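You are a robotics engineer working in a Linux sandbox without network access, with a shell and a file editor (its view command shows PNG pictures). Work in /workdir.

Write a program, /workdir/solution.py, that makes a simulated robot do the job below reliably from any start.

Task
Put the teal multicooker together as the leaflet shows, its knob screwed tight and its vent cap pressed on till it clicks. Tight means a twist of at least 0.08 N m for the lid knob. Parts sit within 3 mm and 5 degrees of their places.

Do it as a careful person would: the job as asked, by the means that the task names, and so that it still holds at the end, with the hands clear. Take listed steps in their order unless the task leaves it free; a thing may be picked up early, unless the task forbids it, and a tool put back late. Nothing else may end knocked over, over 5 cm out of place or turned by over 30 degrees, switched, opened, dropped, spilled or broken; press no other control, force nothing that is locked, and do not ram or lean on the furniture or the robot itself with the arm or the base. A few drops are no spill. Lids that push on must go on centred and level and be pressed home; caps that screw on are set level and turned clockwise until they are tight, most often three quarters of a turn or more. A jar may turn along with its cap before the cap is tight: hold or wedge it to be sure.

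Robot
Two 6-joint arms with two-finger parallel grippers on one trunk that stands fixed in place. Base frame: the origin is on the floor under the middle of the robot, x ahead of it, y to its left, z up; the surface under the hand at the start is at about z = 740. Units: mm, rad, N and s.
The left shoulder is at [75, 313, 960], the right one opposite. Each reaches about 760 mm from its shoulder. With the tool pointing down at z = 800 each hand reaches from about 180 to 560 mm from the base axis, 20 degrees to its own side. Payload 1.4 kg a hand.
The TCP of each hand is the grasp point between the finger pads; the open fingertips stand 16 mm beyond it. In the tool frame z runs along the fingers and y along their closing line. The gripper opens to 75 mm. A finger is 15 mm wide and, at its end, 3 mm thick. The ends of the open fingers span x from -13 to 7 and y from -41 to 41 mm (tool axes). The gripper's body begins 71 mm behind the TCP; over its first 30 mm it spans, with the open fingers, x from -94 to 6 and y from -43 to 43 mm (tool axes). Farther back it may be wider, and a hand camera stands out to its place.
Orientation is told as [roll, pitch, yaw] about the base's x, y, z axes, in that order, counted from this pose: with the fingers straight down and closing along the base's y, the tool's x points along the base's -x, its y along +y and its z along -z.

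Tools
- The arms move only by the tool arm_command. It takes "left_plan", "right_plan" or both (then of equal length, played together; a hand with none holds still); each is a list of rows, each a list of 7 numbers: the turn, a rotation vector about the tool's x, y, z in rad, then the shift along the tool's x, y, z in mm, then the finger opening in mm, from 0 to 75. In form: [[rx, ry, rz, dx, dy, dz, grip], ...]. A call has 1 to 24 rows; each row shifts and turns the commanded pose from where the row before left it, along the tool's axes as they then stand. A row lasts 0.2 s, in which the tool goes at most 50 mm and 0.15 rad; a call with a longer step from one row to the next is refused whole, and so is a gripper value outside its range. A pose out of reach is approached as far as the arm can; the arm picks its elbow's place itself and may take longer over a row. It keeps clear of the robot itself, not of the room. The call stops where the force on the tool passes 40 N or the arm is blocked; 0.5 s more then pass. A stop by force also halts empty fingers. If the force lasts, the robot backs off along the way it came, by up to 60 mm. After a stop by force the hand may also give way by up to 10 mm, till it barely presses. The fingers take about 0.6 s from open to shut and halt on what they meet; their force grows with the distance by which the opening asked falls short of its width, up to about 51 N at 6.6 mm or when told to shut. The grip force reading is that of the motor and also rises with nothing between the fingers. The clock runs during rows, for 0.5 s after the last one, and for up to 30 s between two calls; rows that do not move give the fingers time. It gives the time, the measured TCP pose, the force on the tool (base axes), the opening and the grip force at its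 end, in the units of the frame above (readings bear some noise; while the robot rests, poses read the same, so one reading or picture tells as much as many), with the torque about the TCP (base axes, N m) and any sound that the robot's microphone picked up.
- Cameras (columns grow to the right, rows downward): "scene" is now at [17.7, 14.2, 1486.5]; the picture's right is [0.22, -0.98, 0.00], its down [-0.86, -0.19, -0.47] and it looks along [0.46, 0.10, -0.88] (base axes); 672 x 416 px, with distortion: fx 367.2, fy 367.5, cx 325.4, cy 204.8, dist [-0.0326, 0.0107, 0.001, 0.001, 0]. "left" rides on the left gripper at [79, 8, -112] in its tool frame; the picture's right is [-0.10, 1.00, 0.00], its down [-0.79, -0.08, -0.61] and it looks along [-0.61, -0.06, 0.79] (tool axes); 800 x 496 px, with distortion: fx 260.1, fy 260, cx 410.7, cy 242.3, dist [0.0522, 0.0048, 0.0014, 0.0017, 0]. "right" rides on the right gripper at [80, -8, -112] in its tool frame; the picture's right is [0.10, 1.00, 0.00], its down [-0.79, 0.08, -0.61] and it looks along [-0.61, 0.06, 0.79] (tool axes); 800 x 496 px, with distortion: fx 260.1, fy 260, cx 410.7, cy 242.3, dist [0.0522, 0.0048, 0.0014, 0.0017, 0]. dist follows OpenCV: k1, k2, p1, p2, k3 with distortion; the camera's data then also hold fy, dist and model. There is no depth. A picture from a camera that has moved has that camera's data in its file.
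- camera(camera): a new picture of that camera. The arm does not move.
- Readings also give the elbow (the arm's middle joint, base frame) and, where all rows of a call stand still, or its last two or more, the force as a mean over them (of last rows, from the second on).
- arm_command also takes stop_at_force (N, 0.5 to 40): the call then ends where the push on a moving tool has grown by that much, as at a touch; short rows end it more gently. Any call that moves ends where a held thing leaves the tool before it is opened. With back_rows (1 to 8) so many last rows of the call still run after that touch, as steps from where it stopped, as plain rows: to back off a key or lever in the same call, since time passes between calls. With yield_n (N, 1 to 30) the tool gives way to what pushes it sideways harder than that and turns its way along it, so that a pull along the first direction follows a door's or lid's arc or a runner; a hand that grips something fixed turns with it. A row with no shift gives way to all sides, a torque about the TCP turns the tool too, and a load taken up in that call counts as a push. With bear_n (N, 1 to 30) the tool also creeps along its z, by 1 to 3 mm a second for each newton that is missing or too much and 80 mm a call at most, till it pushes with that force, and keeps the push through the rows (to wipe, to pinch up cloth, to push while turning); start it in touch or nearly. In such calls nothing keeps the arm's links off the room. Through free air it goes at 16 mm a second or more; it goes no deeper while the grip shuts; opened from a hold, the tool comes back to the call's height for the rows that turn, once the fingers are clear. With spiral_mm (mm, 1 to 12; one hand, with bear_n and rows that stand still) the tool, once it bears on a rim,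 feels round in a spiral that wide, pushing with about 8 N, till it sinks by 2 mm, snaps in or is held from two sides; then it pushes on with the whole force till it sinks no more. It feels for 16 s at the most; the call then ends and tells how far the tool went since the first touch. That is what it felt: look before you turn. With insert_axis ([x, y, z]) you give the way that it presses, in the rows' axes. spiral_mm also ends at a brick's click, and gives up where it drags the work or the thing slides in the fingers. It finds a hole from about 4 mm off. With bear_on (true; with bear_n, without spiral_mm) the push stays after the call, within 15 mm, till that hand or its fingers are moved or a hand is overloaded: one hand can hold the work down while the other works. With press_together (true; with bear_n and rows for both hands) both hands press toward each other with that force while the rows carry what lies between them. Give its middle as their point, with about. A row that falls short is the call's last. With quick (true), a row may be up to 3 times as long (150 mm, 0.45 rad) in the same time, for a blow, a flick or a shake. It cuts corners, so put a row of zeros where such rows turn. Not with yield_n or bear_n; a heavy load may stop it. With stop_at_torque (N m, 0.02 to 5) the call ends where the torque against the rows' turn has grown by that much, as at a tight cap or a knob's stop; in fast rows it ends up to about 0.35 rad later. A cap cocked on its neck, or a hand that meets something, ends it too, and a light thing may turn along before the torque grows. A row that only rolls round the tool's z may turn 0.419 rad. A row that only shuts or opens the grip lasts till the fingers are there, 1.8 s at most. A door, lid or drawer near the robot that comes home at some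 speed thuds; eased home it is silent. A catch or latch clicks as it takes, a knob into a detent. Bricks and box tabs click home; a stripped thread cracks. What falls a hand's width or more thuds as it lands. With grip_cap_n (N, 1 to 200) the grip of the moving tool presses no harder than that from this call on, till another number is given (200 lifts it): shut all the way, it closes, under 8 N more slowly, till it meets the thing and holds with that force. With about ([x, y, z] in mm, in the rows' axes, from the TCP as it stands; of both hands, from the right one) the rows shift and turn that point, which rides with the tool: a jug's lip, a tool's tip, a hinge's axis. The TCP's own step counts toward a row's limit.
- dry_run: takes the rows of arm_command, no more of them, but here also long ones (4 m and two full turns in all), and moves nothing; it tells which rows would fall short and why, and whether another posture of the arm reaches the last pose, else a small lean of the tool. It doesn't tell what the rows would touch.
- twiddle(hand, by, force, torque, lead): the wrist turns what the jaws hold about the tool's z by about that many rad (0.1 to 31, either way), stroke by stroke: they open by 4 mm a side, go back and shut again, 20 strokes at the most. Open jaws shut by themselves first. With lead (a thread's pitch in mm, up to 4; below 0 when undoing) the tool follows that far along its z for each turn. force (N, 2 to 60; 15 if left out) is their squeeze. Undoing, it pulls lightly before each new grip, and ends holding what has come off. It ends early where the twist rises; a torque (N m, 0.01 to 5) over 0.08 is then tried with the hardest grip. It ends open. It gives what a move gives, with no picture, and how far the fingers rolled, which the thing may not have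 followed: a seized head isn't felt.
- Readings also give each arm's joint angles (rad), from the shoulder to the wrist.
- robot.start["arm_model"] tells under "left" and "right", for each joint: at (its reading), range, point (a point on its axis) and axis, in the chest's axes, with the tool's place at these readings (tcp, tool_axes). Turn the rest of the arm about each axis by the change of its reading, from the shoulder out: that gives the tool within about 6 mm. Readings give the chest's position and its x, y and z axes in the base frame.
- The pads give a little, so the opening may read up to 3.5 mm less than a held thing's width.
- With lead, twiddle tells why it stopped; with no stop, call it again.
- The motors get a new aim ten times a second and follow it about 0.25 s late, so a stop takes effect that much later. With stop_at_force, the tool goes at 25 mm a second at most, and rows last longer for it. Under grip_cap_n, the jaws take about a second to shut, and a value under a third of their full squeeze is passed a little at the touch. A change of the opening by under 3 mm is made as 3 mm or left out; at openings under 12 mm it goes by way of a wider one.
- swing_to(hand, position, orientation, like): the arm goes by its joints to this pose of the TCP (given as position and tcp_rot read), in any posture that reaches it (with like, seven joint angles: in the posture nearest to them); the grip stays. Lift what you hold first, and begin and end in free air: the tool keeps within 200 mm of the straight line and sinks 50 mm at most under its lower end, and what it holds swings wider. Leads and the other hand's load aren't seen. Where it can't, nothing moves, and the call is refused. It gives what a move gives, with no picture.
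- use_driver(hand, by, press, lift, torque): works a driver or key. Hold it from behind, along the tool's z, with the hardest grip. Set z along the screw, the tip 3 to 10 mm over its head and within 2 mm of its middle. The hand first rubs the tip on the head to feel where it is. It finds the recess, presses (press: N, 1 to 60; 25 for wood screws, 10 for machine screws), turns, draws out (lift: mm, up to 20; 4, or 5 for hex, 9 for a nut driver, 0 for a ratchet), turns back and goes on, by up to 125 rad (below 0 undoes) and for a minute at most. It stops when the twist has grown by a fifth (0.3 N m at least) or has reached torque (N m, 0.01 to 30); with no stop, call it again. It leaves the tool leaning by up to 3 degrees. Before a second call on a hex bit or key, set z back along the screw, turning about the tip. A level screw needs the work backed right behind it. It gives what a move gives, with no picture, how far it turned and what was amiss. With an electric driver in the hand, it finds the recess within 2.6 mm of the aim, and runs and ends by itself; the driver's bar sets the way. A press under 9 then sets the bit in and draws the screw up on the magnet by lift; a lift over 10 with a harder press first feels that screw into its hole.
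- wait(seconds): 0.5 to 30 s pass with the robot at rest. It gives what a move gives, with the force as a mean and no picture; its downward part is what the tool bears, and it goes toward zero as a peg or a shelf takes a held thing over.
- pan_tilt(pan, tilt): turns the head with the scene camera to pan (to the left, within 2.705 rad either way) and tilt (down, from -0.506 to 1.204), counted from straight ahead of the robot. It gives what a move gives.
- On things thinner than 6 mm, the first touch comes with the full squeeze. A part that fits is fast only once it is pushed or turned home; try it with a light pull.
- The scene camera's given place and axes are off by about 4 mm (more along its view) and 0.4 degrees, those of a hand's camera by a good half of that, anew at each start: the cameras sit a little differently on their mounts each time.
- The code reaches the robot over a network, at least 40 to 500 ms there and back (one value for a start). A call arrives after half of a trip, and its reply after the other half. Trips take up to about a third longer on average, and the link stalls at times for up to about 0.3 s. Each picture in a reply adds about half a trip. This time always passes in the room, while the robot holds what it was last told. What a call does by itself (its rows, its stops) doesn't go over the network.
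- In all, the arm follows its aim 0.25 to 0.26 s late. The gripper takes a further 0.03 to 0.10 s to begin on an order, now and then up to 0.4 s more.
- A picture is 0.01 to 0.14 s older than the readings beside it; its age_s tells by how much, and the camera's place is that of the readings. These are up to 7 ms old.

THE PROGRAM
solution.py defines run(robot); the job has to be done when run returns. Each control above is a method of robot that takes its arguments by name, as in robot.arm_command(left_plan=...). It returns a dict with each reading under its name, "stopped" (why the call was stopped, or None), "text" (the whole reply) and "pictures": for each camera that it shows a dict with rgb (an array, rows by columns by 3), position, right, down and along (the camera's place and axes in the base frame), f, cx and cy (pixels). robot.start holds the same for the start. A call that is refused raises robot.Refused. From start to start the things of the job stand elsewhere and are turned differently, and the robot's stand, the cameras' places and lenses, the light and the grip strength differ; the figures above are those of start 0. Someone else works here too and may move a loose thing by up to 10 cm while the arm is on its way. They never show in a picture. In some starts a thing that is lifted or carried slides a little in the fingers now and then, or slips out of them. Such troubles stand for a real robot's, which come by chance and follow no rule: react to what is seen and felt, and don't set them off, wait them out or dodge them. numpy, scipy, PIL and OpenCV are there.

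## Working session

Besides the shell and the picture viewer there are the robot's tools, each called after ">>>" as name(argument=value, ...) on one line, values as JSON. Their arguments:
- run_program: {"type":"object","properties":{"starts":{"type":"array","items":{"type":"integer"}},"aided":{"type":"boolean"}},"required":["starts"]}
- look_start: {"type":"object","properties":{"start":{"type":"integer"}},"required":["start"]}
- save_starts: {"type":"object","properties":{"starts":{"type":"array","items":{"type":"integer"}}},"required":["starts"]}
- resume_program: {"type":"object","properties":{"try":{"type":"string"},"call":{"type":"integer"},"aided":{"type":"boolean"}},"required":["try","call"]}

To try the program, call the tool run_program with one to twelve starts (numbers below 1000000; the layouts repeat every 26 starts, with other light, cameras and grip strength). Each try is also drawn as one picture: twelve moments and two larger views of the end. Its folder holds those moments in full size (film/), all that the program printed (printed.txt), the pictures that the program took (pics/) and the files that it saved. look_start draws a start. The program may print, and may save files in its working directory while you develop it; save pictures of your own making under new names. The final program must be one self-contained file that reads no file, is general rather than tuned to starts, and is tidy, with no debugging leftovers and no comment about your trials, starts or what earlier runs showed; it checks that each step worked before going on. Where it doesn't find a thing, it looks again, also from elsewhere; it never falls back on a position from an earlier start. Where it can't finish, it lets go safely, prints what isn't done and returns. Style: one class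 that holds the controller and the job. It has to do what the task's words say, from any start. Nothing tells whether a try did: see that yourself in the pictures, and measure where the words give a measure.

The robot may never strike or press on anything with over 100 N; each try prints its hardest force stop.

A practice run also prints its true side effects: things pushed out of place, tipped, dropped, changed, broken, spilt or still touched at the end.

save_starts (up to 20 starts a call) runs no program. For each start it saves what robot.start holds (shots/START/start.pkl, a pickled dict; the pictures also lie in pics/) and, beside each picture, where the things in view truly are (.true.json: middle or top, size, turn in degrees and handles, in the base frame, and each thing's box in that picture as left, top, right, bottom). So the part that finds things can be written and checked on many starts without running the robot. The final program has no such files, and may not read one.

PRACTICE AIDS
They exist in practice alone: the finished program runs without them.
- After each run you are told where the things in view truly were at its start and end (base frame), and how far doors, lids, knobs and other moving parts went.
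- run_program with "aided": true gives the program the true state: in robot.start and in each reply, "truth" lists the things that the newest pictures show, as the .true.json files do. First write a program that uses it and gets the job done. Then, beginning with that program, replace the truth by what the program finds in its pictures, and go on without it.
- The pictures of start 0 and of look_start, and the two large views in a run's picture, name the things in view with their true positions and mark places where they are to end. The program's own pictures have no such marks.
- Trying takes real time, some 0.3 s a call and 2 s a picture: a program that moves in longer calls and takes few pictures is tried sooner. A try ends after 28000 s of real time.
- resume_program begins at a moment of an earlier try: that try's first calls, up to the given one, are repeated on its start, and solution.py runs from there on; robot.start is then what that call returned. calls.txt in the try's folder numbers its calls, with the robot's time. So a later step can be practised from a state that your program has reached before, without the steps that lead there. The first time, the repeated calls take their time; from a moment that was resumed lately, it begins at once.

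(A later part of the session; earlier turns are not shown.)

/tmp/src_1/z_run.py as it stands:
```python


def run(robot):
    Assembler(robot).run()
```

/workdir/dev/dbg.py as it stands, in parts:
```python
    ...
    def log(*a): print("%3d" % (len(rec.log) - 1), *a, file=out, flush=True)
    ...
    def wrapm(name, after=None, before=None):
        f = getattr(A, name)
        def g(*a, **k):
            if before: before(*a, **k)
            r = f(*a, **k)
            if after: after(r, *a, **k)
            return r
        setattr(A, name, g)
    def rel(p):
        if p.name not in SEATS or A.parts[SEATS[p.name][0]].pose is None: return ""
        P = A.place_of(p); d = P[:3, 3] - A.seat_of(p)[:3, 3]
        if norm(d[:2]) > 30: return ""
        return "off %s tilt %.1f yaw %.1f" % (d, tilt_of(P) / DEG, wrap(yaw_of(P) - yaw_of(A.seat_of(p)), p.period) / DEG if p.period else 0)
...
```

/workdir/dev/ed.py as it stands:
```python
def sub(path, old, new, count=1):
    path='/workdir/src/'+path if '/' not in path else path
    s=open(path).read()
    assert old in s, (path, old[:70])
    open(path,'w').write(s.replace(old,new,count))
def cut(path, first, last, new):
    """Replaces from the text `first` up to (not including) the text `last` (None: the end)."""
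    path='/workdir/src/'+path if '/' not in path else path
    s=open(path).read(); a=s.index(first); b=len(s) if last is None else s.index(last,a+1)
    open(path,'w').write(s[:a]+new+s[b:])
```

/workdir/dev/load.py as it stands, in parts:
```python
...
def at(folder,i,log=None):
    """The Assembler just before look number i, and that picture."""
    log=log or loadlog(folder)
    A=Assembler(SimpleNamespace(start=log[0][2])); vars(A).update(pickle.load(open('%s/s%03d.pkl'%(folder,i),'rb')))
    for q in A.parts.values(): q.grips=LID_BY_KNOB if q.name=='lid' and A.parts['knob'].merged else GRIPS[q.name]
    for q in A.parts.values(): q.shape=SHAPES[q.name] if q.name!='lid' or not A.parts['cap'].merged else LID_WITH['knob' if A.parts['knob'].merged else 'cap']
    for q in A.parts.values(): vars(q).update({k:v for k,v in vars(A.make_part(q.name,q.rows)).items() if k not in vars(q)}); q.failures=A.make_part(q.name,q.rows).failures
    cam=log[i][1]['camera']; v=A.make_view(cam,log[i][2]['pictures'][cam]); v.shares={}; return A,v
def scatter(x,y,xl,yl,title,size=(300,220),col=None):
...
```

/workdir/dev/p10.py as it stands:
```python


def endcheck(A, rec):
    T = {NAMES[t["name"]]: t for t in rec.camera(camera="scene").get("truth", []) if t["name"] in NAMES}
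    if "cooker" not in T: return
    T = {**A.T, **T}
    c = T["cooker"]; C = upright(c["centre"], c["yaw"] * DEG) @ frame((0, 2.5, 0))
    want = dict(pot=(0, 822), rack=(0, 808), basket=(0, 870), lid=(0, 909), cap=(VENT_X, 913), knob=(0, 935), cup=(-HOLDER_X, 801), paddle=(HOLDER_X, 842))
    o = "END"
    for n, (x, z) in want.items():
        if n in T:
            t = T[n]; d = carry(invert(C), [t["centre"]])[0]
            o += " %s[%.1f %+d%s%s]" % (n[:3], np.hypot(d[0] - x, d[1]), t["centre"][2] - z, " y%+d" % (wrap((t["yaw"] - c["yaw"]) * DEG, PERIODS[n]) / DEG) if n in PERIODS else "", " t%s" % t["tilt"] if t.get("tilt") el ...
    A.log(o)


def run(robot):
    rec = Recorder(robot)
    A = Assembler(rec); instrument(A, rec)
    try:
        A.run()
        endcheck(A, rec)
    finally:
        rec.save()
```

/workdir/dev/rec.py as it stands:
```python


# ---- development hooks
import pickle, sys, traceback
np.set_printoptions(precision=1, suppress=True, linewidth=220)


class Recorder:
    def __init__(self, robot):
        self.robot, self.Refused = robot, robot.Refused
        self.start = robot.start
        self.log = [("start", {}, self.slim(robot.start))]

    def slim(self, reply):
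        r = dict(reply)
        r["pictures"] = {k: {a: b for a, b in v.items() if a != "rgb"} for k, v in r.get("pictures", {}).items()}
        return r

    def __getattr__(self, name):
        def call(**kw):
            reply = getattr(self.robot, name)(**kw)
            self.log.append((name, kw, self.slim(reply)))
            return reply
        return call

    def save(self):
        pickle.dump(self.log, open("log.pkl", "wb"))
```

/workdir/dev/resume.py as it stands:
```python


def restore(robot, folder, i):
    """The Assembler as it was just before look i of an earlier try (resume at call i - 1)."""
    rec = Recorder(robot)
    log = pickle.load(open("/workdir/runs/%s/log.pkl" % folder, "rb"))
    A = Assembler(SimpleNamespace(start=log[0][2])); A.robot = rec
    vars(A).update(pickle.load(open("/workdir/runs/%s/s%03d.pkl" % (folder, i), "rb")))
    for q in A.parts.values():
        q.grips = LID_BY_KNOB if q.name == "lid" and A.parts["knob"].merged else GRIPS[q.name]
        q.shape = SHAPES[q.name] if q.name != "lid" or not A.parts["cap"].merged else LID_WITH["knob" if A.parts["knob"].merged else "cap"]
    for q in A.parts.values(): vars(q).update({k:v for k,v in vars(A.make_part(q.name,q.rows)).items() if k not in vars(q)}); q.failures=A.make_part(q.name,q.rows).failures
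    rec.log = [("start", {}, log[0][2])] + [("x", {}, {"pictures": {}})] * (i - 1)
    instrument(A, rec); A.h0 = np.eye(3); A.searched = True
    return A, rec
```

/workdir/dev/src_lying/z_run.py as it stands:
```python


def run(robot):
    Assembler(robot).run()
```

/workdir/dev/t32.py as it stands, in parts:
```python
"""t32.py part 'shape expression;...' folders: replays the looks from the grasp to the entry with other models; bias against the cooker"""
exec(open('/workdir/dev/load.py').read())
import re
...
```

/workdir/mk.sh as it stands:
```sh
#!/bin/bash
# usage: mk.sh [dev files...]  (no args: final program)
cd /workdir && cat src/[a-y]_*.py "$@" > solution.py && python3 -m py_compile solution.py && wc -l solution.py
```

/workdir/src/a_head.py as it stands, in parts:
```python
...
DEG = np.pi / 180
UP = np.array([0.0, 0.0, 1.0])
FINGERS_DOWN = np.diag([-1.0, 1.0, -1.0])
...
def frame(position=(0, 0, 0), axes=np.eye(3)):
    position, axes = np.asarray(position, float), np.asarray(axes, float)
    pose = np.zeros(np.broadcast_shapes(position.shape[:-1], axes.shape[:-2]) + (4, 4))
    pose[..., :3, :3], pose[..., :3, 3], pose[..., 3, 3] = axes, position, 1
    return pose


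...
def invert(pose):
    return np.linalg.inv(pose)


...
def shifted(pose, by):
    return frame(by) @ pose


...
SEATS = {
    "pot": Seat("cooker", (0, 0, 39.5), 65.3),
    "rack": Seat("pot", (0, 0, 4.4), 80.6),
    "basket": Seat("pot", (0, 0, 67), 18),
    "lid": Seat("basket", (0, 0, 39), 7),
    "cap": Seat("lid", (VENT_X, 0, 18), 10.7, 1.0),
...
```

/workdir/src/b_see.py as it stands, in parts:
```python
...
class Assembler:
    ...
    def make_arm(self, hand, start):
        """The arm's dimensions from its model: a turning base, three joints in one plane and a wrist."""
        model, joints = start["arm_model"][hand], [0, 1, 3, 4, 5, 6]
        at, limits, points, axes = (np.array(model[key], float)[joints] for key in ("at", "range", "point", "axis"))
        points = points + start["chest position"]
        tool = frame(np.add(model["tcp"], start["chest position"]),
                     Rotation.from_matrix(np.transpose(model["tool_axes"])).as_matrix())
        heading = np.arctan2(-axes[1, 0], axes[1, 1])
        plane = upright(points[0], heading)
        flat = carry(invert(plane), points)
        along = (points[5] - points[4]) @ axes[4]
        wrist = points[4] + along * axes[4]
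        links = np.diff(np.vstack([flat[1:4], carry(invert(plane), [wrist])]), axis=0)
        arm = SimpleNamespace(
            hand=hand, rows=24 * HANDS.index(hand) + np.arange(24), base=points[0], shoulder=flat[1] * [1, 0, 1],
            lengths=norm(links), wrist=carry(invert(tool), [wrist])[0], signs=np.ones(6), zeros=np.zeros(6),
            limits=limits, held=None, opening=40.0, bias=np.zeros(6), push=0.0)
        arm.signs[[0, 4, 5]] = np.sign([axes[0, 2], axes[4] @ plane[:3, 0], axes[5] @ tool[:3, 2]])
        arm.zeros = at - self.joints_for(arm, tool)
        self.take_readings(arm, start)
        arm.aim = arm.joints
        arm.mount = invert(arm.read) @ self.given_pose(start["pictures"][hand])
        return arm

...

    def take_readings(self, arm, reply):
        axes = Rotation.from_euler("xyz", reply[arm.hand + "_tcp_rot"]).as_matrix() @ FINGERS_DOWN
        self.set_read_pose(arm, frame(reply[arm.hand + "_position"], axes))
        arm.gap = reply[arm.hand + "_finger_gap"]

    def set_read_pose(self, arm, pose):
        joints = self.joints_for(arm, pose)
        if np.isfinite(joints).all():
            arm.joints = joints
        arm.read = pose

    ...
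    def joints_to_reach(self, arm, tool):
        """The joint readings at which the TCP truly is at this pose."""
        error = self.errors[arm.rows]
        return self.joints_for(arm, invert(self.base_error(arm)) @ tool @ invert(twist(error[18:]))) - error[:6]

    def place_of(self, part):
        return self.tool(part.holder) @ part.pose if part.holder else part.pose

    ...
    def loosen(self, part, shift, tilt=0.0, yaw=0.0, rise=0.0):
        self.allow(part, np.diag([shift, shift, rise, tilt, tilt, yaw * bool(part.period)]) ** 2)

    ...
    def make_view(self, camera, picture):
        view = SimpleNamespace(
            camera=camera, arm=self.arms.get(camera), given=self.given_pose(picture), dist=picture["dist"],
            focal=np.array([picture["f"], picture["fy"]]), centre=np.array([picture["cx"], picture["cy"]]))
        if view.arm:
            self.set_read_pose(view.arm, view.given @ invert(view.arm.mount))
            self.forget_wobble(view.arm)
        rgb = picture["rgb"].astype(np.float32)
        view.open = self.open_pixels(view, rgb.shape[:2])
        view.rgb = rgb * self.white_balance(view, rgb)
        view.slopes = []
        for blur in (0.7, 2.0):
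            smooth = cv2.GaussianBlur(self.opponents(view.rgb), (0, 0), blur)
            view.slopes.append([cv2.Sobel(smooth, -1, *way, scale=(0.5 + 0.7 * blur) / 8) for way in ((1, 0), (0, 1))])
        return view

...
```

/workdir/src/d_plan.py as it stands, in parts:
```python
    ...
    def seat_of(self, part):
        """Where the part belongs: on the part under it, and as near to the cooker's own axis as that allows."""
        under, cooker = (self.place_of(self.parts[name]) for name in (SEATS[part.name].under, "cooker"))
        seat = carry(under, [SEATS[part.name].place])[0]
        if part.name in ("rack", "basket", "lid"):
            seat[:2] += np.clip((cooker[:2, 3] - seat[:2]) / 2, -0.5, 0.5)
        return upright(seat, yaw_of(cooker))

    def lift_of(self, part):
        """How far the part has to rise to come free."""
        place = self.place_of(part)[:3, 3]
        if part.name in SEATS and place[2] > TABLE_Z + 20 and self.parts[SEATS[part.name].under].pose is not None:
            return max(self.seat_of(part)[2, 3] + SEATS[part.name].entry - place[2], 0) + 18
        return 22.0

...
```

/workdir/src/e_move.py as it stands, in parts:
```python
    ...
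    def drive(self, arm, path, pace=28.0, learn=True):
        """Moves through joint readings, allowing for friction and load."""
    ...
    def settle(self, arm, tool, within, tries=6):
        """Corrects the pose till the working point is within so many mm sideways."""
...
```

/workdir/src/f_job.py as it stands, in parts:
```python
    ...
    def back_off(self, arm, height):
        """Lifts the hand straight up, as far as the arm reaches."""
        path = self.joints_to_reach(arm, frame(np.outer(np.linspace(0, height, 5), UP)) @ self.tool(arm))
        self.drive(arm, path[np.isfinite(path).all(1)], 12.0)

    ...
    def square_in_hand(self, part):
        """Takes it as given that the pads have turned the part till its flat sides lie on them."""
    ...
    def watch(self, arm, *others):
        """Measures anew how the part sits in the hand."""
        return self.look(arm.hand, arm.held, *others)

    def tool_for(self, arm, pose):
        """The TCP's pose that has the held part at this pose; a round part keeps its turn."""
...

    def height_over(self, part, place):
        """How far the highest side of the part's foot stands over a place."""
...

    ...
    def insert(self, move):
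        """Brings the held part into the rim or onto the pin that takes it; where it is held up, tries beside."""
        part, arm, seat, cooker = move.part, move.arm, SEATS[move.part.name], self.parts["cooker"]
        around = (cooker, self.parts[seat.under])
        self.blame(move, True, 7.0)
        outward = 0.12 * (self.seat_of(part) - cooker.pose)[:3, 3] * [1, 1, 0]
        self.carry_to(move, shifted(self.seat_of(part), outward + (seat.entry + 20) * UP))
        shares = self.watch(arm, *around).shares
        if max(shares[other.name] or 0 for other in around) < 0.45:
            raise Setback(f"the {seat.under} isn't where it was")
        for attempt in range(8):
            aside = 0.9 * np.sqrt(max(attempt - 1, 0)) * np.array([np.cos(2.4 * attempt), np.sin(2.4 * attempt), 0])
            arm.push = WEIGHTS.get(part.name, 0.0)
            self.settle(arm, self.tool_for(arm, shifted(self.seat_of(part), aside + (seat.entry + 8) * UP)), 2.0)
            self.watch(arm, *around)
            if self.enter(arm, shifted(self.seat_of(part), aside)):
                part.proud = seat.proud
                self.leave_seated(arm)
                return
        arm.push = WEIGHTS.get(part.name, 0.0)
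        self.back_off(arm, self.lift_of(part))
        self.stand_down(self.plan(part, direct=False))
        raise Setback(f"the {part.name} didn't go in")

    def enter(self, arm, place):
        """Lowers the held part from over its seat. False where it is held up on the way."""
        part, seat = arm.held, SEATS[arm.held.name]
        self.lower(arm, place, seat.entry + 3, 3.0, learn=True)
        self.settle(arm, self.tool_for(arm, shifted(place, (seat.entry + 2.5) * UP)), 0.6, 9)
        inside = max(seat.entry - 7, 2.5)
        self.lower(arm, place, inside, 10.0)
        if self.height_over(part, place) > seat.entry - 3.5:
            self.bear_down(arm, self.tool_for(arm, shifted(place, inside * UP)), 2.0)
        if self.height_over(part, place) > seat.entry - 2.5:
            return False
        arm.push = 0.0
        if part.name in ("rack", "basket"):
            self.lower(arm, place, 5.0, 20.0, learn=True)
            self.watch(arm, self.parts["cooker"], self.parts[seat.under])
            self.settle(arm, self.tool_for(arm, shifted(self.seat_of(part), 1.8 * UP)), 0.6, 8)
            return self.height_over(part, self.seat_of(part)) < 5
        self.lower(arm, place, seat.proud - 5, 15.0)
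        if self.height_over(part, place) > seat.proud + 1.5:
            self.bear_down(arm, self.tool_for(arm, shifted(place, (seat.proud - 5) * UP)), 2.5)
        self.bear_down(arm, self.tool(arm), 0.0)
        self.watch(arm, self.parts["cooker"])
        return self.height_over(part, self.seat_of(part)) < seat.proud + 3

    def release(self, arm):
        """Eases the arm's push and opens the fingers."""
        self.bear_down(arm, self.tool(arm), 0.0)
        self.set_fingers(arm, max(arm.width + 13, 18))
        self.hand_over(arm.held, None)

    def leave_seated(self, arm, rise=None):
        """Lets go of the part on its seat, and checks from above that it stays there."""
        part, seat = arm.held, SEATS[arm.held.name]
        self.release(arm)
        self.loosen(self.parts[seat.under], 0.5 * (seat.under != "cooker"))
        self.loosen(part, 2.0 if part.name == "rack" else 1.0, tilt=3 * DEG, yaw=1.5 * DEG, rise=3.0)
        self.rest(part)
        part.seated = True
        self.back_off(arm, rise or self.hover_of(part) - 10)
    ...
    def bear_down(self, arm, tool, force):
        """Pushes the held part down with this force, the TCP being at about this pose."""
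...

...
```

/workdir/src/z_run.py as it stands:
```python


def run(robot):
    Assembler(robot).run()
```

```bash
cd /workdir; cat > /tmp/e1.py <<'EOF'
exec(open('/workdir/dev/ed.py').read())
sub('b_see.py', "limits=limits, held=None, opening=40.0, bias=np.zeros(6), push=0.0)", "limits=limits, held=None, opening=40.0, bias=np.zeros(6), push=0.0, skew=np.zeros(3))")
sub('b_see.py', """    def take_readings(self, arm, reply):
        axes = Rotation.from_euler("xyz", reply[arm.hand + "_tcp_rot"]).as_matrix() @ FINGERS_DOWN
        self.set_read_pose(arm, frame(reply[arm.hand + "_position"], axes))
""", """    def take_readings(self, arm, reply):
        \"\"\"arm.skew is by how much the TCP that follows from a picture's data differs from that of a reply.\"\"\"
        axes = Rotation.from_euler("xyz", reply[arm.hand + "_tcp_rot"]).as_matrix() @ FINGERS_DOWN
        self.set_read_pose(arm, frame(reply[arm.hand + "_position"], axes) @ frame(arm.skew))
""")
sub('b_see.py', """            self.set_read_pose(view.arm, view.given @ invert(view.arm.mount))
""", """            read = view.given @ invert(view.arm.mount)
            view.arm.skew += 0.6 * np.clip((invert(view.arm.read) @ read)[:3, 3], -1, 1)
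            self.set_read_pose(view.arm, read)
""")
sub('f_job.py', """        if self.height_over(part, place) > seat.entry - 2.5:
            return False
""", """        if seat.under == "cooker":
            self.wiggle(arm, place, seat.entry - 3.5, (6, 9, 11, 13, 15))
        if self.height_over(part, place) > seat.entry - 2.5:
            return False
""")
sub('f_job.py', """            self.bear_down(arm, self.tool_for(arm, shifted(place, (seat.proud - 5) * UP)), 2.5)
        self.bear_down(arm, self.tool(arm), 0.0)
        self.watch(arm, self.parts["cooker"])
        return self.height_over(part, self.seat_of(part)) < seat.proud + 3
""", """            self.bear_down(arm, self.tool_for(arm, shifted(place, (seat.proud - 5) * UP)), 2.5)
        if seat.under == "cooker":
            self.wiggle(arm, place, 3.0, (6, 9, 11))
        self.bear_down(arm, self.tool(arm), 0.0)
        self.watch(arm, self.parts["cooker"])
        return self.height_over(part, self.seat_of(part)) < seat.proud + 3

    def wiggle(self, arm, place, height, radii):
        \"\"\"Bears lightly on the held part and leads the command round in circles, till the part is below this height.
        The joints' friction takes up some 6 mm of each radius.\"\"\"
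        part, angles = arm.held, np.linspace(0, 2.5 * np.pi, 16)
        loop = np.vstack([np.c_[np.cos(angles), np.sin(angles), np.zeros(16)], np.zeros(3)])
        for radius in radii:
            if self.height_over(part, place) < height:
                return
            tool = self.tool_for(arm, shifted(place, (self.place_of(part) - place)[2, 3] * UP - 1.5 * UP))
            arm.push = -3.0
            self.drive(arm, self.joints_to_reach(arm, frame(radius * loop) @ tool), 4.0)
""")
sub('f_job.py', """        for attempt in range(8):
            aside = 0.9 * np.sqrt(max(attempt - 1, 0))""", """        for attempt in range(6):
            aside = 1.1 * np.sqrt(max(attempt - 1, 0))""")
sub('/workdir/dev/load.py', "    cam=log[i][1]['camera'];", "    for a in A.arms.values(): vars(a).setdefault('skew',np.zeros(3))\n    cam=log[i][1]['camera'];")
sub('/workdir/dev/resume.py', "    rec.log = [", "    for a in A.arms.values(): vars(a).setdefault('skew', np.zeros(3))\n    rec.log = [")
EOF
python3 /tmp/e1.py; cat dev/dbg.py; cat dev/t32.py; cat dev/t33.py; cat dev/sum.sh
```

```text
NAMES={'mini multicooker':'cooker','inner pot':'pot','steam rack':'rack','steamer basket':'basket','steel lid':'lid','drip cup':'cup','rice paddle':'paddle','vent cap':'cap','lid knob':'knob'}
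import time as _time
def instrument(A, rec, pics=True):
    out = open("trace.txt", "w")
    def log(*a): print("%3d" % (len(rec.log) - 1), *a, file=out, flush=True)
    import builtins
    globals()["print"] = lambda *a, **k: (builtins.print(*a, **k), log("RECOVER", *a) if a and str(a[0]).startswith("Setback") else None)
    A.log = log; A.T = {}; A.views = []
    def wrapm(name, after=None, before=None):
        f = getattr(A, name)
        def g(*a, **k):
            if before: before(*a, **k)
            r = f(*a, **k)
            if after: after(r, *a, **k)
            return r
        setattr(A, name, g)
    def rel(p):
        if p.name not in SEATS or A.parts[SEATS[p.name][0]].pose is None: return ""
        P = A.place_of(p); d = P[:3, 3] - A.seat_of(p)[:3, 3]
        if norm(d[:2]) > 30: return ""
        return "off %s tilt %.1f yaw %.1f" % (d, tilt_of(P) / DEG, wrap(yaw_of(P) - yaw_of(A.seat_of(p)), p.period) / DEG if p.period else 0)
    A.rel = rel
    def looked(v, cam, *w):
        T = {NAMES[t["name"]]: t for t in rec.log[-1][2].get("truth", []) if t["name"] in NAMES} if not isinstance(rec.log[-1][2].get("truth"), dict) else {}
        A.T.update(T); o = ""
        for p in {p.name: p for p in w}.values():
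            if p.pose is None: continue
            P = A.place_of(p); o += " | %s %s %s" % (p.name, P[:3, 3], rel(p))
            if p.holder: o += " inhand %s %s" % (p.pose[:3, 3], turn_of(p.pose[:3, :3] @ A.h0.T) / DEG)
            if p.name in T:
                t = T[p.name]; m = carry(P, [p.shape.middle])[0]
                o += " ERR %s ttilt %s" % (m - t["centre"], t.get("tilt")) + (" dyaw %.0f" % (wrap(yaw_of(P) - t["yaw"] * DEG, p.period) / DEG) if p.period else "")
        log("look", cam, " ".join("%s%.2f" % (n[:3], x) for n, x in v.shares.items() if x), o)
        if pics:
            im = np.clip(v.rgb[:, :, ::-1] * 0.85, 0, 255).astype(np.uint8)
            im = cv2.resize(im, None, fx=2, fy=2, interpolation=cv2.INTER_CUBIC)
            for p in A.known_parts():
                if p in w or v.shares.get(p.name):
                    e = A.edges_of(v, p, A.place_of(p))
                    if len(e.points):
                        for u, t in zip(A.pixels(v, carry(invert(A.eye_of(v)) @ A.place_of(p), e.points)), e.trust):
                            cv2.circle(im, tuple(((u + .5) * 2 - .5).round().astype(int)), 1, (255, 0, 255) if t > .9 else (0, 255, 0), -1)
            cv2.imwrite("o%03d.jpg" % (len(rec.log) - 1), im)
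    def dump(*a, **k):
        st = {k: v for k, v in vars(A).items() if k in ("bounds", "gains", "arms", "parts", "errors", "cover", "front_lead")}
        kept = {n: (p.grips, p.shape) for n, p in A.parts.items()}
        for p in A.parts.values(): p.grips = p.shape = None
        pickle.dump(st, open("s%03d.pkl" % len(rec.log), "wb"))
        for n, p in A.parts.items(): p.grips, p.shape = kept[n]
    wrapm("look", looked, dump)
    def handed(r, part, holder):
        if holder: A.h0 = part.pose[:3, :3].copy()
    wrapm("hand_over", handed)
    def slid(r, arm, tool, *a, **k):
        log("  slide", arm.hand[0], "miss", A.miss(arm, tool), "bias", (arm.bias * 1000).round().astype(int), "push", arm.push, rel(arm.held) if arm.held else "", "" if r else "STOPPED")
    wrapm("slide", slid)
    def called(r, control, **k):
        lines = [l for l in r["text"].split("\n") if not any(x in l for x in ("_position", "_tcp_rot", "_wrist_force", "_torque", "_finger_gap", "_grasp_force", "_joint angles", "_elbow", "chest", "head pan", "time:", "joints allow", "mean force", "stops so far"))]
        if any(lines) or r["stopped"]: log("  TEXT", r["stopped"], lines)
    wrapm("call", called)
    def taking(move):
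        part = move.part; log("TAKE", part.name, move.arm.hand, "cost %.1f" % move.cost, "heading", move.grasp[0] * 15, "kind", move.grasp[1] // len(A.TILTS), "tilt %.0f" % (A.TILTS[move.grasp[1] % len(A.TILTS)] / DEG), "spot", None if move.spot is None else move.spot[:2, 3], "yaw %.0f" % (move.yaw / DEG), "t %.0f" % _time.process_time())
    wrapm("grasp", None, lambda m, **k: taking(m))
    wrapm("set_down", None, lambda a, s: log("SETDOWN", a.held.name, s[:2, 3]))
    wrapm("centred", lambda r, p, *a: log("CENTRED", p.name, r, (p.pose - A.parts["cooker"].pose)[:2, 3], "true", trueoff(p.name), trueoff("pot")))
    def trueoff(n):
        if n not in A.T or "cooker" not in A.T: return None
        c = A.T["cooker"]; C = upright(c["centre"], c["yaw"] * DEG) @ frame((0, 2.5, 0))
        return np.array(A.T[n]["centre"][:2]) - C[:2, 3]
    wrapm("insert", None, lambda m: log("INSERT", m.part.name)); wrapm("stand_down", None, lambda m: log("STAND", m.part.name)); wrapm("release", None, lambda *a: log("LETGO"))
    wrapm("adopt", lambda r, v, p, f: log("FOUND", v.camera, p.name, p.pose[:3, 3], "yaw %.0f share %.2f" % (yaw_of(p.pose) / DEG, f.share), A.T.get(p.name, {}).get("centre")))
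    wrapm("find_on_seat", lambda r, v, p: log("ONSEAT", v.camera, p.name, None if p.pose is None else rel(p), p.seated))
    wrapm("check_front", lambda r, v: log("FRONT", v.camera, "%.0f yaw %.0f" % (A.front_lead, yaw_of(A.place_of(A.parts["cooker"])) / DEG), A.T.get("cooker", {}).get("yaw")))
    wrapm("find_table", lambda r, m: log("TABLE", vars(r)))
    wrapm("forget", None, lambda p: log("FORGET", p.name))
    wrapm("set_fingers", lambda r, arm, o: log("  fingers", o, arm.gap))
    wrapm("travel", lambda r, arm, q: log("  travel", arm.hand, q * 100, "bias", arm.bias * 1000))
"""t32.py part 'shape expression;...' folders: replays the looks from the grasp to the entry with other models; bias against the cooker"""
exec(open('/workdir/dev/load.py').read())
import re
name=sys.argv[1]; variants=sys.argv[2].split(';'); R={v:[] for v in variants}
def octa(w,c): return [(w,c-w),(w,w-c),(w-c,w),(c-w,w),(-w,w-c),(-w,c-w),(c-w,-w),(w-c,-w)]
def cup(w,c,i,lo=0,hi=52): return solid(prism(octa(w,c),lo,hi,GREY,axis=2)+prism(octa(i,1.5),hi-.1,hi+.1,BLACK,axis=2))
def paddle(r=12.9,k=1.0,lo=0): return solid(lathe((0,lo,WHITE),(r,lo,WHITE),(r,21,WHITE),(8.3,74,WHITE),(0,74))+prism([(y*k,z) for y,z in BLADE]+[(-y*k,z) for y,z in reversed(BLADE)],-1.7,1.7,WHITE))
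for f in sys.argv[3:]:
    L=open(f+'/trace.txt').read().split('\n'); ins=[k for k,l in enumerate(L) if 'INSERT '+name in l]
    if not ins: continue
    k0=max(k for k in range(ins[0]) if 'TAKE '+name in L[k]); steps=[]; n=0
    if int(re.search(r'tilt (-?\d+)',L[k0]).group(1))<0: continue
    for k in range(k0,len(L)):
        if ' look ' in L[k]: steps.append(int(L[k].split()[0])); n+=k>ins[0]
        if 'fingers 0' in L[k]: steps.append(-int(L[k].split()[0]))
        if n==2: break
    log=loadlog(f)
    for var in variants:
        SHAPES[name]=eval(var); A,v=at(f,steps[0],log); p=A.parts[name]; arm=v.arm; A.set_fingers=lambda *a:None; A.watch=lambda *a:None
        for i in steps:
            A.take_readings(arm,log[abs(i)][2] if i<0 else log[i-1][2] if 'left_position' in log[i-1][2] else log[i][2])
            if i<0: A.grip(arm,p,p.grips[0]); continue
            A.robot.camera=lambda camera:log[i][2]
            v=A.look(arm.hand,p,*[A.parts['cooker']]*(i>=steps[-2]))
        T={NAMES[t['name']]:t for t in log[i][2]['truth'] if t['name'] in NAMES}; c=A.parts['cooker']
        C=upright(T['cooker']['centre'],T['cooker']['yaw']*DEG)@frame((0,2.5,-52.4))
        d=carry(invert(c.pose)@A.place_of(p),[p.shape.middle*[0,0,0]+[0,0,26 if name=='cup' else 67.3]])[0]-carry(invert(C),[T[name]['centre']])[0]
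        eye=carry(invert(c.pose),[A.eye_of(v)[:3,3]])[0]-carry(invert(c.pose),[A.place_of(p)[:3,3]])[0]; e=eye[:2]/norm(eye[:2])
        R[var].append([d[:2]@e,d[1]*e[0]-d[0]*e[1],d[2],v.shares[name]*10])
for var in variants: r=np.array(R[var]); print(var,'toward eye, across, up, share: mean',r.mean(0),'sd',r.std(0),'n',len(r))
"""attempts per insertion"""
import sys,re,collections
N=collections.defaultdict(list)
for f in sys.argv[1:]:
    cur=None
    for l in open(f+'/trace.txt'):
        m=re.search(r'INSERT (\w+)',l)
        if m: cur=m.group(1); n=0; N[cur].append([0,f.split('/')[-1].replace('_start','s')+':'+l.split()[0]])
        elif cur and ('LETGO' in l or 'STAND' in l or 'RECOVER' in l): cur=None
        elif cur and ' look ' in l and re.search(r'\| %s [^|]*off \[[^]]* (\S+) *\]'%cur,l):
            z=float(re.search(r'\| %s [^|]*?off \[([^]]*)\]'%cur,l).group(1).split()[2])
            if z>dict(pot=60,rack=70,basket=17,lid=8,cap=11,knob=13,cup=24,paddle=24)[cur]: N[cur][-1][0]+=1
for n,v in N.items(): print(n,len(v),sorted(collections.Counter(a-1 for a,b in v).items()),[(a-1,b) for a,b in v if a>3])
#!/bin/bash
# sum.sh run-number: setbacks and end check of each start
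for d in /workdir/runs/$1_start*; do echo "== $(basename $d) $(wc -l < $d/calls.txt) calls, $(grep -c STAND $d/trace.txt) stands"; grep -hE "RECOVER|END|TEXT" $d/trace.txt | grep -v "heard: snap" | sed -E 's/ +/ /g' | cut -c1-${2:-170} | head -${3:-12}; tail -1 $d/printed.txt | grep -v together | cut -c1-100; done
```

```bash
cd /workdir; sed -n 330,600p src/b_see.py
```

```text
        scale = norm(carry(relative, [part.shape.middle])[0]) / view.focal[0]
        points, directions = outline_points(part.shape, invert(relative)[:3, 3], max(3.5 * scale, 1.5))
        inside = self.sample(view.open, self.pixels(view, carry(relative, points))) > 0.9
        points, directions = points[inside], directions[inside]
        rays = carry(pose, points) - eye[:3, 3]
        across = np.cross(directions @ pose[:3, :3].T, rays)
        across *= (norm(rays) / np.maximum(norm(across), 1e-9) / view.focal[0])[:, None]
        bodies = [(other.shape, pose if other is part else self.place_of(other)) for other in self.known_parts()]
        if part.pose is None:
            bodies += [(part.shape, pose)] + [(rider.shape, pose @ place) for rider, place in part.riders]
        fan = np.vstack([rays + step * across for step in (-1.8, -0.3, 0.3, 1.8)])
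        depth, colour = (a.reshape(4, -1) for a in self.cast(view, fan, bodies))
        behind = depth[1:3] - norm(rays)
        keep = (behind.max(0) > -1.2) & (behind.min(0) < 0.6 + 2 * scale) & (colour != ROBOT).all(0)
        keep &= (colour[0] == colour[1]) & (colour[2] == colour[3])
        keep &= (behind.min(0) > -8) | (behind.max(0) > 1e3)
        keep &= (colour[1] != colour[2]) | (behind.max(0) > 4 + 4 * scale)
        return self.expect(points[keep], directions[keep], colour[1, keep], colour[2, keep])

    def expect(self, points, directions, before, after):
        """Dark or strongly coloured stuff gives an edge a known sign; elsewhere brightness may go either way. The
        cooker's lining mirrors a dark part, which then hardly shows against it."""
        sides = np.array([before, after])
        dark = np.isin(sides, (BLACK, SHADE, ROBOT)).any(0) & (before != after)
        vivid = np.isin(sides, (TEAL, RED)).any(0) & (before != after)
        wooden = (sides == WOOD).any(0)
        change = self.opponents(COLOURS[after] - COLOURS[before])
        change[:, 0] *= np.where(dark, 1, 0.2)
        change *= ((dark | vivid | wooden) / np.maximum(norm(change), 1e-6))[:, None]
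        faint = (before == after) | dark & (sides == LINING).any(0)
        return SimpleNamespace(points=points, directions=directions, change=change,
                               either=np.select([dark | vivid, wooden], [0, 0.4], 0.7),
                               trust=np.select([faint, dark | vivid | wooden], [0.4, 1.0], 0.7))

    def projected(self, view, edges, relative):
        """The edges' pixels, their normals, and how the pixels move with a twist of the part."""
        pixels = self.pixels(view, carry(relative, edges.points))
        moves = [np.eye(3)[k] for k in range(3)] + [np.cross(np.eye(3)[k], edges.points) for k in range(3)]
        slope = np.stack([(self.pixels(view, carry(relative, edges.points + 1e-4 * move)) - pixels) / 1e-4
                          for move in moves], -1)
        along = np.einsum("nij,nj->ni", slope[..., :3], edges.directions)
        return pixels, along[:, ::-1] * [1, -1] / np.maximum(norm(along), 1e-9)[:, None], slope

    def evidence(self, view, edges, pixels, normals, level=0):
        """How strongly the picture shows each edge at its row of pixels."""
        right, down = (self.sample(image, pixels) for image in view.slopes[level])
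        nx, ny = normals.T[:, :, None, None]
        across, along = right * nx + down * ny, right * ny - down * nx
        change, either = edges.change[:, None], edges.either[:, None]
        signed = (across * change).sum(-1) - 0.5 * np.abs((along * change).sum(-1))
        return np.maximum(signed, either * np.maximum(np.abs(across[..., 0]) - 0.5 * np.abs(along[..., 0]), 0))

    def nearest_edges(self, view, edges, pixels, normals, window):
        """The distance along its normal to each edge in the picture, and how sure that is."""
        steps = np.arange(-window - 1, window + 1.01, 0.5)
        profile = self.evidence(view, edges, pixels[:, None] + steps[:, None] * normals[:, None], normals)
        inner = profile[:, 2:-2]
        peaks = (inner >= profile[:, 1:-3]) & (inner > profile[:, 3:-1])
        merit = peaks * inner / (inner + 6) * np.exp(-0.5 * (steps[2:-2] / (0.6 * window)) ** 2)
        best, each = merit.argmax(1) + 2, np.arange(len(pixels))
        low, top, high = (profile[each, best + k] for k in (-2, 0, 2))
        offset = steps[best] + np.clip(0.5 * (low - high) / np.minimum(low - 2 * top + high, -1e-6), -0.5, 0.5)
        return offset, (merit.max(1) > 0) * top ** 2 / (top ** 2 + 2.5 ** 2)

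    def rough_fit(self, view, edges, relative, cover):
        """Searches the likely twists of the part for the one that lays its edges best on the picture."""
        pixels, normals, slope = self.projected(view, edges, relative)
        values, vectors = np.linalg.eigh(cover)
        root = vectors * np.sqrt(np.maximum(values, 0))
        spread = np.sqrt(np.square(np.einsum("ni,nij->nj", normals, slope) @ root).sum(1).mean())
        if spread < 1.0:
            return np.zeros(6)
        some = self.random.permutation(len(pixels))[:110]
        edges = SimpleNamespace(**{key: value[some] for key, value in vars(edges).items()})
        draws = 1.3 * self.random.standard_normal((int(np.clip(60 * spread ** 2, 300, 5000)), 6))
        for level, width in ((1, 3.0), (1, 1.5), (0, 0.8), (0, 0)):
            tried = pixels[some, None] + np.einsum("nij,kj->nki", slope[some] @ root, draws)
            strength = self.evidence(view, edges, tried, normals[some], level)
            merit = edges.trust @ (strength / (strength + 4)) / edges.trust.sum() - 0.004 * np.square(draws).sum(1)
            best = draws[np.argsort(-merit)[:8]]
            draws = np.vstack([best, np.repeat(best, 40, 0) + self.random.standard_normal((320, 6)) * min(width / spread, 0.7)])
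        return root @ best[0]

    def fine_fit(self, view, edges, relative, cover, change, windows):
        """Pulls the edges onto those of the picture: the twist, what the picture tells, and the share found."""
        for window in windows:
            pixels, normals, slope = self.projected(view, edges, relative @ twist(change))
            offset, sure = self.nearest_edges(view, edges, pixels, normals, window)
            slope = np.einsum("ni,nij->nj", normals, slope)
            wanted, miss = offset + slope @ change, offset
            for _ in range(3):
                weight = edges.trust * sure / (1 + (miss / (0.3 * window)) ** 2) ** 2 / 0.8 ** 2
                information, pull = slope.T @ (slope * weight[:, None]), slope.T @ (weight * wanted)
                change = cover @ np.linalg.solve(np.eye(6) + information @ cover, pull)
                miss = wanted - slope @ change
        found, sought = edges.trust @ (sure * (np.abs(miss) < 1.1)), edges.trust.sum()
        return SimpleNamespace(change=change, information=information, pull=pull, share=found / sought, sought=sought,
                               support=found - sought / 2)

    MODEL_NOISE = np.diag([0.3, 0.3, 0.3, 0.003, 0.003, 0.004]) ** 2

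    def model_noise(self, view, part, pose):
        """How far a fit may be off however well the edges agree: more from afar, and in a small part's distance."""
        sight = carry(invert(pose), [self.eye_of(view)[:3, 3]])[0] - part.shape.middle
        distance = np.r_[sight, 0, 0, 0] * 0.25 / part.shape.size
        return self.MODEL_NOISE * max(1.0, norm(sight) / 180) ** 2 + np.outer(distance, distance)

    def slope_in_view(self, view, part):
        """How the part's pose as the camera sees it changes with the filter's rows."""
        rows = view.arm.rows if view.arm else np.arange(48, 54)
        if part.holder is view.arm and view.arm:
            rows = rows[12:18]
        elif part.holder:
            rows = np.r_[rows, part.holder.rows]
        slope = self.slope_of(lambda: invert(self.eye_of(view)) @ self.place_of(part), rows)
        slope[:, part.rows] = np.eye(6)
        return slope

    def fit(self, view, part, pose, cover):
        """Fits the part's edges near a pose; None where too little of it is in sight."""
        relative, edges = invert(self.eye_of(view)) @ pose, self.edges_of(view, part, pose)
        if edges.trust.sum() < 8:
            return None
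        fit = SimpleNamespace(change=self.rough_fit(view, edges, relative, cover))
        wide = norm(relative[:3, 3]) < 4 * part.shape.size and np.trace(cover[:3, :3]) > 50
        for windows in ((8, 6, 4.5), (3.5, 2.5), (2, 2))[0 if wide else 1:]:
            edges = self.edges_of(view, part, pose @ twist(fit.change))
            if edges.trust.sum() < 8:
                return None
            fit = self.fine_fit(view, edges, relative, cover, fit.change, windows)
        fit.pose = pose @ twist(fit.change)
        if fit.change @ np.linalg.solve(cover, fit.change) > 45:
            fit.share = min(fit.share, 0.4)
        return fit

    def cover_in_view(self, view, part):
        slope = self.slope_in_view(view, part)
        return slope, slope @ self.cover @ slope.T + self.model_noise(view, part, self.place_of(part))

    def best_fit(self, view, part, cover, tries):
        """The best of a few fits near the part's estimate."""
        best = self.fit(view, part, self.place_of(part), cover)
        for _ in range(tries - 1):
            if best and best.share < 0.72:
                other = self.fit(view, part, self.place_of(part), cover)
                best = other if other and other.share > best.share else best
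        return best

    @staticmethod
    def clearly_better(fit, former):
        """Whether a fit finds far more of the part's edges, and not just by hiding the others."""
        share = fit.share * min(fit.sought / (0.9 * former.sought), 1)
        return fit.support > 5 and share > max(0.56, former.share + 0.15)

    def measure(self, view, part, wanted=False):
        """Fits the part near its estimate and keeps a good fit; a wanted part may also have made a sudden move.

        Returns the share of its edges that were found, or None if it is out of sight.
        """
        slope, cover = self.cover_in_view(view, part)
        fit = self.best_fit(view, part, cover, 3 if wanted else 1)
        if wanted and fit and fit.share < 0.75:
            sinking = np.r_[self.place_of(part)[2, :3], 0, 0, 0] * 9.0 * bool(part.holder)
            jump = 15 ** 2 * self.slack_of(part) + np.outer(sinking, sinking)
            far = self.best_fit(view, part, cover + jump, 2)
            if far and self.clearly_better(far, fit):
                self.allow(part, jump)
                fit = far
        if fit and fit.share >= (part.enough if wanted else 0.65):
            self.update(slope, fit.information, fit.pull, self.model_noise(view, part, fit.pose))
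        return fit and fit.share

    def measure_yaw(self, view, part):
        """Scores every turn that the part may have, and keeps the one that the picture clearly bears out."""
        scores, yaws = self.vent_scores(view, part) if part.name == "lid" else self.outline_scores(view, part)
        yaw = wrap(yaws[scores.argmax()], part.period)
        if scores.max() > scores[np.abs(wrap(yaws - yaw, part.period)) > 25 * DEG].max(initial=0) + 1:
            self.reframe(part, upright((0, 0, 0), yaw))
            self.loosen(part, 0.5, yaw=(2 if part.shape is SHAPES["lid"] else 8) * DEG)
            view.shares[part.name] = self.measure(view, part, wanted=True)
            part.aimed = (view.shares[part.name] or 0) >= part.enough

    def check_front(self, view):
        """Adds up how much better the pictures show the cooker as believed than back to front, and keeps the better."""
        cooker, about = self.parts["cooker"], upright((0, 0, 0), np.pi)
        fits = [self.fit(view, cooker, pose, self.MODEL_NOISE) for pose in self.place_of(cooker) @ [np.eye(4), about]]
        if all(fits):
            self.front_lead += fits[0].support - fits[1].support
        if self.front_lead < 0:
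            self.reframe(cooker, about)
            self.front_lead = -self.front_lead

    def reframe(self, part, pose):
        """Moves the part's estimate, with its uncertainty, to a pose told in its own frame."""
        part.pose, change = part.pose @ pose, adjoint(invert(pose))
        self.cover[part.rows, :] = change @ self.cover[part.rows, :]
        self.cover[:, part.rows] = self.cover[:, part.rows] @ change.T

    def vent_scores(self, view, lid):
        """For each turn of the lid, how well the vent's red cap or dark mouth shows where it would be."""
        yaws, around = np.arange(360) * DEG, np.arange(8) * 45 * DEG
        eye, places = self.eye_of(view), self.place_of(lid) @ upright((0, 0, 0), yaws)
        capped = self.parts["cap"].merged
        top, radii = (35.0, (4.0, 8.0)) if capped else (VENT_TOP, (1.2, 3.5))
        spots = [(VENT_X + out + r * np.cos(angle), r * np.sin(angle), top)
                 for out in (-1.6, -0.8, 0, 0.8, 1.6) for r in radii for angle in around]
        rgb = self.sample(view.rgb, self.pixels(view, carry(invert(eye) @ places, spots))).reshape(360, -1, 2, 8, 3)
        if capped:
            redness = (rgb[..., 0] - rgb[..., 1]) / (rgb[..., 0] + rgb[..., 1] + 30)
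            return 3 * np.clip((redness - 0.15) / 0.15, 0, 1).mean((1, 2, 3)), yaws
        mouth, lip = np.moveaxis(rgb.mean(-1), 2, 0)
        contrast = np.sort((lip - mouth) / (lip + mouth + 20), -1)[..., :2].mean(-1).max(1)
        rays = carry(places, [(VENT_X, 0, VENT_TOP)])[:, 0] - eye[:3, 3]
        return contrast / 0.07 * (self.cast(view, rays)[0] > norm(rays) - 6), yaws

    def outline_scores(self, view, part):
        """For each turn of the part, how many of its edges the picture shows."""
        self.loosen(part, 2.0)
        cover = self.cover_in_view(view, part)[1]
        cover[5, :] = cover[:, 5] = 0
        cover[5, 5] = (8 * DEG) ** 2
        pose, found = self.place_of(part), [(0.0, 0.0)]
        for yaw in np.arange(0, part.period - 1e-6, 15 * DEG):
            axes = np.kron(np.eye(2), turn(yaw * UP))
            fit = self.fit(view, part, pose @ upright((0, 0, 0), yaw), axes.T @ cover @ axes)
            if fit:
                found.append((fit.support / 2.5, yaw + fit.change[5]))
        return np.array(found).T

    def measure_fingers(self, view):
        """Finds how the hand camera sits on the hand from the edges of the fingers."""
        arm = view.arm
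        lines = np.array([(np.array(line) + [0, arm.gap / 2, 0]) * [1, side, 1] for side in (-1, 1) for line in FINGER_EDGES])
        ways = np.repeat(lines[:, 1] - lines[:, 0], 12, 0)
        points = np.repeat(lines[:, 0], 12, 0) + np.tile(np.linspace(0, 1, 12), 4)[:, None] * ways
        finger_first = np.repeat([False, True, True, False], 12)
        edges = self.expect(points, ways / norm(ways)[:, None], *np.where([finger_first, ~finger_first], ROBOT, STEEL))
        relative = invert(self.eye_of(view)) @ self.tool(arm)
        slope = self.slope_of(lambda: invert(self.eye_of(view)) @ self.tool(arm), arm.rows[12:18])
        cover = slope @ self.cover @ slope.T
        change = self.rough_fit(view, edges, relative, cover)
        fit = self.fine_fit(view, edges, relative, cover, change, (3, 2, 2))
        if fit.share > 0.75:
            self.update(slope, fit.information, fit.pull, 2 * self.MODEL_NOISE)
        return fit.share

    def slack_of(self, part):
        """The spread of the small moves that the part makes unnoticed: in the hand it sinks and swings."""
        if not part.holder:
            shift = 0.1 if part.seated else 0.35
            return np.diag([shift, shift, 0, 0, 0, 0.004 * bool(part.period)]) ** 2
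        tool = invert(part.pose)
        pads, angle = carry(tool, [PAD])[0], 0.3 * DEG * (part.shape.size / 70) ** 2
        moves = [np.r_[np.cross(pads, axis), axis] * angle for axis in tool[:3, :3].T]
        moves = np.vstack([moves, np.diag([0.08, 0.08, 0.35, 0, 0, 0])]) * [1, 1, 1, 1, 1, bool(part.period)]
        return moves.T @ moves

    def measure_all(self, view, wanted=()):
        """Measures the wanted parts and those that are well in sight, the large and near ones first."""
        back, shares = invert(self.eye_of(view)), {}
        middles = {part.name: carry(back @ self.place_of(part), [part.shape.middle]) for part in self.known_parts()}
        sizes = {name: self.parts[name].shape.size / norm(middle[0]) for name, middle in middles.items()}
        for name in sorted(sizes, key=sizes.get, reverse=True):
            part, in_sight = self.parts[name], self.sample(view.open, self.pixels(view, middles[name]))[0] > 0.9
            if name in wanted or not part.holder and (not view.arm or in_sight and sizes[name] > 0.04):
                self.allow(part, self.slack_of(part) * (1 if part.holder or part.seated else 0.2))
                shares[name] = self.measure(view, part, name in wanted)
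        return shares
```

```bash
cd /workdir; cat > dev/p15.py <<'EOF'

def run(robot):
    A, rec = restore(robot, "035_start160", 503)
    try:
        cup, cooker = A.parts["cup"], A.parts["cooker"]; arm = cup.holder; seat = SEATS["cup"]
        A.loosen(cup, 0.3, tilt=0.5 * DEG, yaw=3 * DEG); A.square_in_hand(cup); arm.width = arm.gap
        for off in [(0, 0), (0, 0), (0, 0), (1.5, 0), (-1.5, 0), (0, 1.5), (0, -1.5), (2.5, 0), (-2.5, 0), (0, 2.5), (0, -2.5)]:
            arm.push = 0.0
            A.settle(arm, A.tool_for(arm, shifted(A.seat_of(cup), (seat.entry + 12) * UP)), 4.0)
            A.settle(arm, A.tool_for(arm, shifted(A.seat_of(cup), (*off, seat.entry + 8))), 2.0)
            A.watch(arm, cooker)
            n = len(rec.log)
            ok = A.enter(arm, shifted(A.seat_of(cup), (*off, 0)))
            A.log("RESULT", off, ok, "calls", len(rec.log) - n, "end %.1f" % A.height_over(cup, A.seat_of(cup)), "skew", arm.skew)
            A.bear_down(arm, A.tool(arm), 0.0)
            A.back_off(arm, A.lift_of(cup) - 6 if ok else 8)
    finally:
        rec.save()
EOF
python3 - <<'EOF'
exec(open('/workdir/dev/ed.py').read())
sub('/workdir/dev/dbg.py', """    wrapm("forget",""", """    wrapm("wiggle", lambda r, arm, place, h, radii: log("  WIGGLED", A.n1 - A.n0, rel(arm.held)) if A.n1 > A.n0 else None, lambda *a: setattr(A, "n0", A.n1))
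    A.n1 = 0; wrapm("drive", lambda *a, **k: setattr(A, "n1", A.n1 + 1))
    wrapm("forget",""")
EOF
./mk.sh dev/rec.py dev/dbg.py dev/resume.py dev/p15.py; ls runs | tail -30; (timeout 550 python3 dev/t32.py cup 'cup(14.7,2.65,12.6,0.9,51.9);cup(14.85,2.65,12.6,0.6,51.9);cup(15,2.65,12.6,0.6,51.9);cup(14.85,2.65,12.9,0.3,51.9)' runs/035_start* runs/034_start* 2>&1 | tail)
```

```text
2062 solution.py
028_start17
028_start25
028_start27
028_start29
028_start31
028_start32
028_start36
032_start119
032_start25
033_start1013
033_start1017
034_start105
034_start109
034_start111
034_start114
034_start127
034_start139
034_start148
034_start154
035_start114
035_start148
035_start160
035_start162
035_start164
035_start167
035_start168
035_start182
035_start184
035_start185
036_start160
cup(14.7,2.65,12.6,0.9,51.9) toward eye, across, up, share: mean [13.2 -1.  -0.2  6.1] sd [50.8  3.9  0.4  0.6] n 16
cup(14.85,2.65,12.6,0.6,51.9) toward eye, across, up, share: mean [12.5 -1.  -0.3  6.2] sd [50.8  4.   0.4  0.6] n 16
cup(15,2.65,12.6,0.6,51.9) toward eye, across, up, share: mean [12.  -1.  -0.4  6.4] sd [50.9  4.   0.4  0.6] n 16
cup(14.85,2.65,12.9,0.3,51.9) toward eye, across, up, share: mean [11.9 -1.  -0.5  6.1] sd [50.9  4.1  0.4  0.7] n 16
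```

>>> resume_program(try="035_start160", call=502, aided=true)

```text
start 160: the program ran to its end; ended at 1009 s after 187 calls; force stops 0; side effects: rc cup is still touched; picture: runs/037_start160/film.png
truly, at the start (base frame, mm): mini multicooker middle [473.0, 136.0, 792.0], turned -10.0 degrees; inner pot middle [377.0, 373.0, 782.0], turned 8.0 degrees; steam rack middle [565.0, -176.0, 765.0], turned 76.0 degrees; steamer basket middle [559.0, 351.0, 763.0], turned -81.0 degrees; steel lid middle [371.0, -119.0, 763.0], turned 97.0 degrees; drip cup middle [437.0, 559.0, 766.0], turned 102.0 degrees; rice paddle middle [521.0, 559.0, 807.0], turned -94.0 degrees; vent cap middle [446.0, -257.0, 749.0], turned 84.0 degrees; lid knob middle [511.0, -332.0, 755.0], turned 2.0 degrees; rice cooker plug middle [574.0, 770.0, 963.0], turned 90.0 degrees
truly, at the end (base frame, mm): mini multicooker middle [365.0, 138.0, 792.0], turned -61.0 degrees; inner pot middle [367.0, 138.0, 822.0], turned -23.0 degrees; steamer basket middle [367.0, 139.0, 870.0], turned -148.0 degrees; steel lid middle [367.0, 140.0, 909.0], turned -62.0 degrees; drip cup middle [314.0, 229.0, 835.0], turned 28.0 degrees; rice paddle middle [521.0, 559.0, 807.0], turned -94.0 degrees; vent cap middle [387.0, 102.0, 913.0], turned 127.0 degrees; lid knob middle [367.0, 140.0, 935.0], turned 62.0 degrees
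```

```bash
cd /workdir; grep -E "RESULT|WIGGLED|TEXT" runs/037_start160/trace.txt | cut -c1-200
```

```text
514   WIGGLED 1 off [-2.2  1.3 19.8] tilt 0.8 yaw 0.0
518 RESULT (0, 0) True calls 13 end 1.1 skew [-0.8  0.6  0.7]
531   WIGGLED 1 off [-2.  1. 20.] tilt 0.5 yaw -0.1
535 RESULT (0, 0) True calls 11 end 1.1 skew [-1.1  0.5  0.7]
545   WIGGLED 1 off [-2.4  0.9 19.2] tilt 0.7 yaw -0.3
549 RESULT (0, 0) True calls 11 end 0.8 skew [-0.9  0.5  0.9]
565   WIGGLED 2 off [-2.   0.8 20.2] tilt 1.1 yaw -0.2
569 RESULT (1.5, 0) True calls 16 end 1.1 skew [-1.   0.5  0.6]
586   WIGGLED 2 off [-1.9  1.4 19.5] tilt 0.3 yaw 0.1
590 RESULT (-1.5, 0) True calls 16 end 1.3 skew [-0.9  0.5  0.8]
604 RESULT (0, 1.5) True calls 9 end 1.2 skew [-0.8  0.4  0.8]
618   WIGGLED 2 off [-2.1  0.9 19.5] tilt 1.0 yaw 0.1
622 RESULT (0, -1.5) True calls 14 end 1.5 skew [-0.8  0.7  0.6]
637   WIGGLED 3 off [-2.5  0.5 18.1] tilt 1.3 yaw 0.1
641 RESULT (2.5, 0) True calls 14 end 0.8 skew [-0.9  0.7  0.6]
652   WIGGLED 1 off [-1.8  1.3 19.7] tilt 0.4 yaw -0.3
656 RESULT (-2.5, 0) True calls 11 end 0.9 skew [-0.9  0.7  0.6]
671 RESULT (0, 2.5) True calls 10 end 0.7 skew [-0.7  0.6  0.6]
683   WIGGLED 2 off [-2.   0.9 19.2] tilt 1.1 yaw 0.2
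687 RESULT (0, -2.5) True calls 12 end 1.5 skew [-0.9  0.7  0.5]
```

```bash
cd /workdir; sed -i "s/mean',r.mean(0),'sd',r.std(0)/median',np.median(r,0),'mad',np.median(abs(r-np.median(r,0)),0)/" dev/t32.py; (timeout 560 python3 dev/t32.py cup 'cup(14.7,2.65,12.6,0.9,51.9);cup(14.85,2.65,12.6,0.6,51.9);cup(15,2.65,12.6,0.6,51.9);cup(15,2.65,12.6,0.9,51.9)' runs/035_start* runs/034_start* 2>&1 | tail)
```

```text
cup(14.7,2.65,12.6,0.9,51.9) toward eye, across, up, share: median [ 0.1  0.2 -0.2  5.9] mad [0.3 0.6 0.3 0.5] n 16
cup(14.85,2.65,12.6,0.6,51.9) toward eye, across, up, share: median [-0.6  0.2 -0.3  6.2] mad [0.4 0.6 0.3 0.6] n 16
cup(15,2.65,12.6,0.6,51.9) toward eye, across, up, share: median [-1.   0.2 -0.3  6.5] mad [0.4 0.6 0.3 0.5] n 16
cup(15,2.65,12.6,0.9,51.9) toward eye, across, up, share: median [-0.7  0.2 -0.3  6.3] mad [0.4 0.6 0.3 0.4] n 16
```

```bash
cd /workdir; ./mk.sh src/z_run.py; cp solution.py final_v2_untested.py; ./mk.sh dev/rec.py dev/dbg.py dev/p10.py
```

```text
1924 solution.py
2052 solution.py
```

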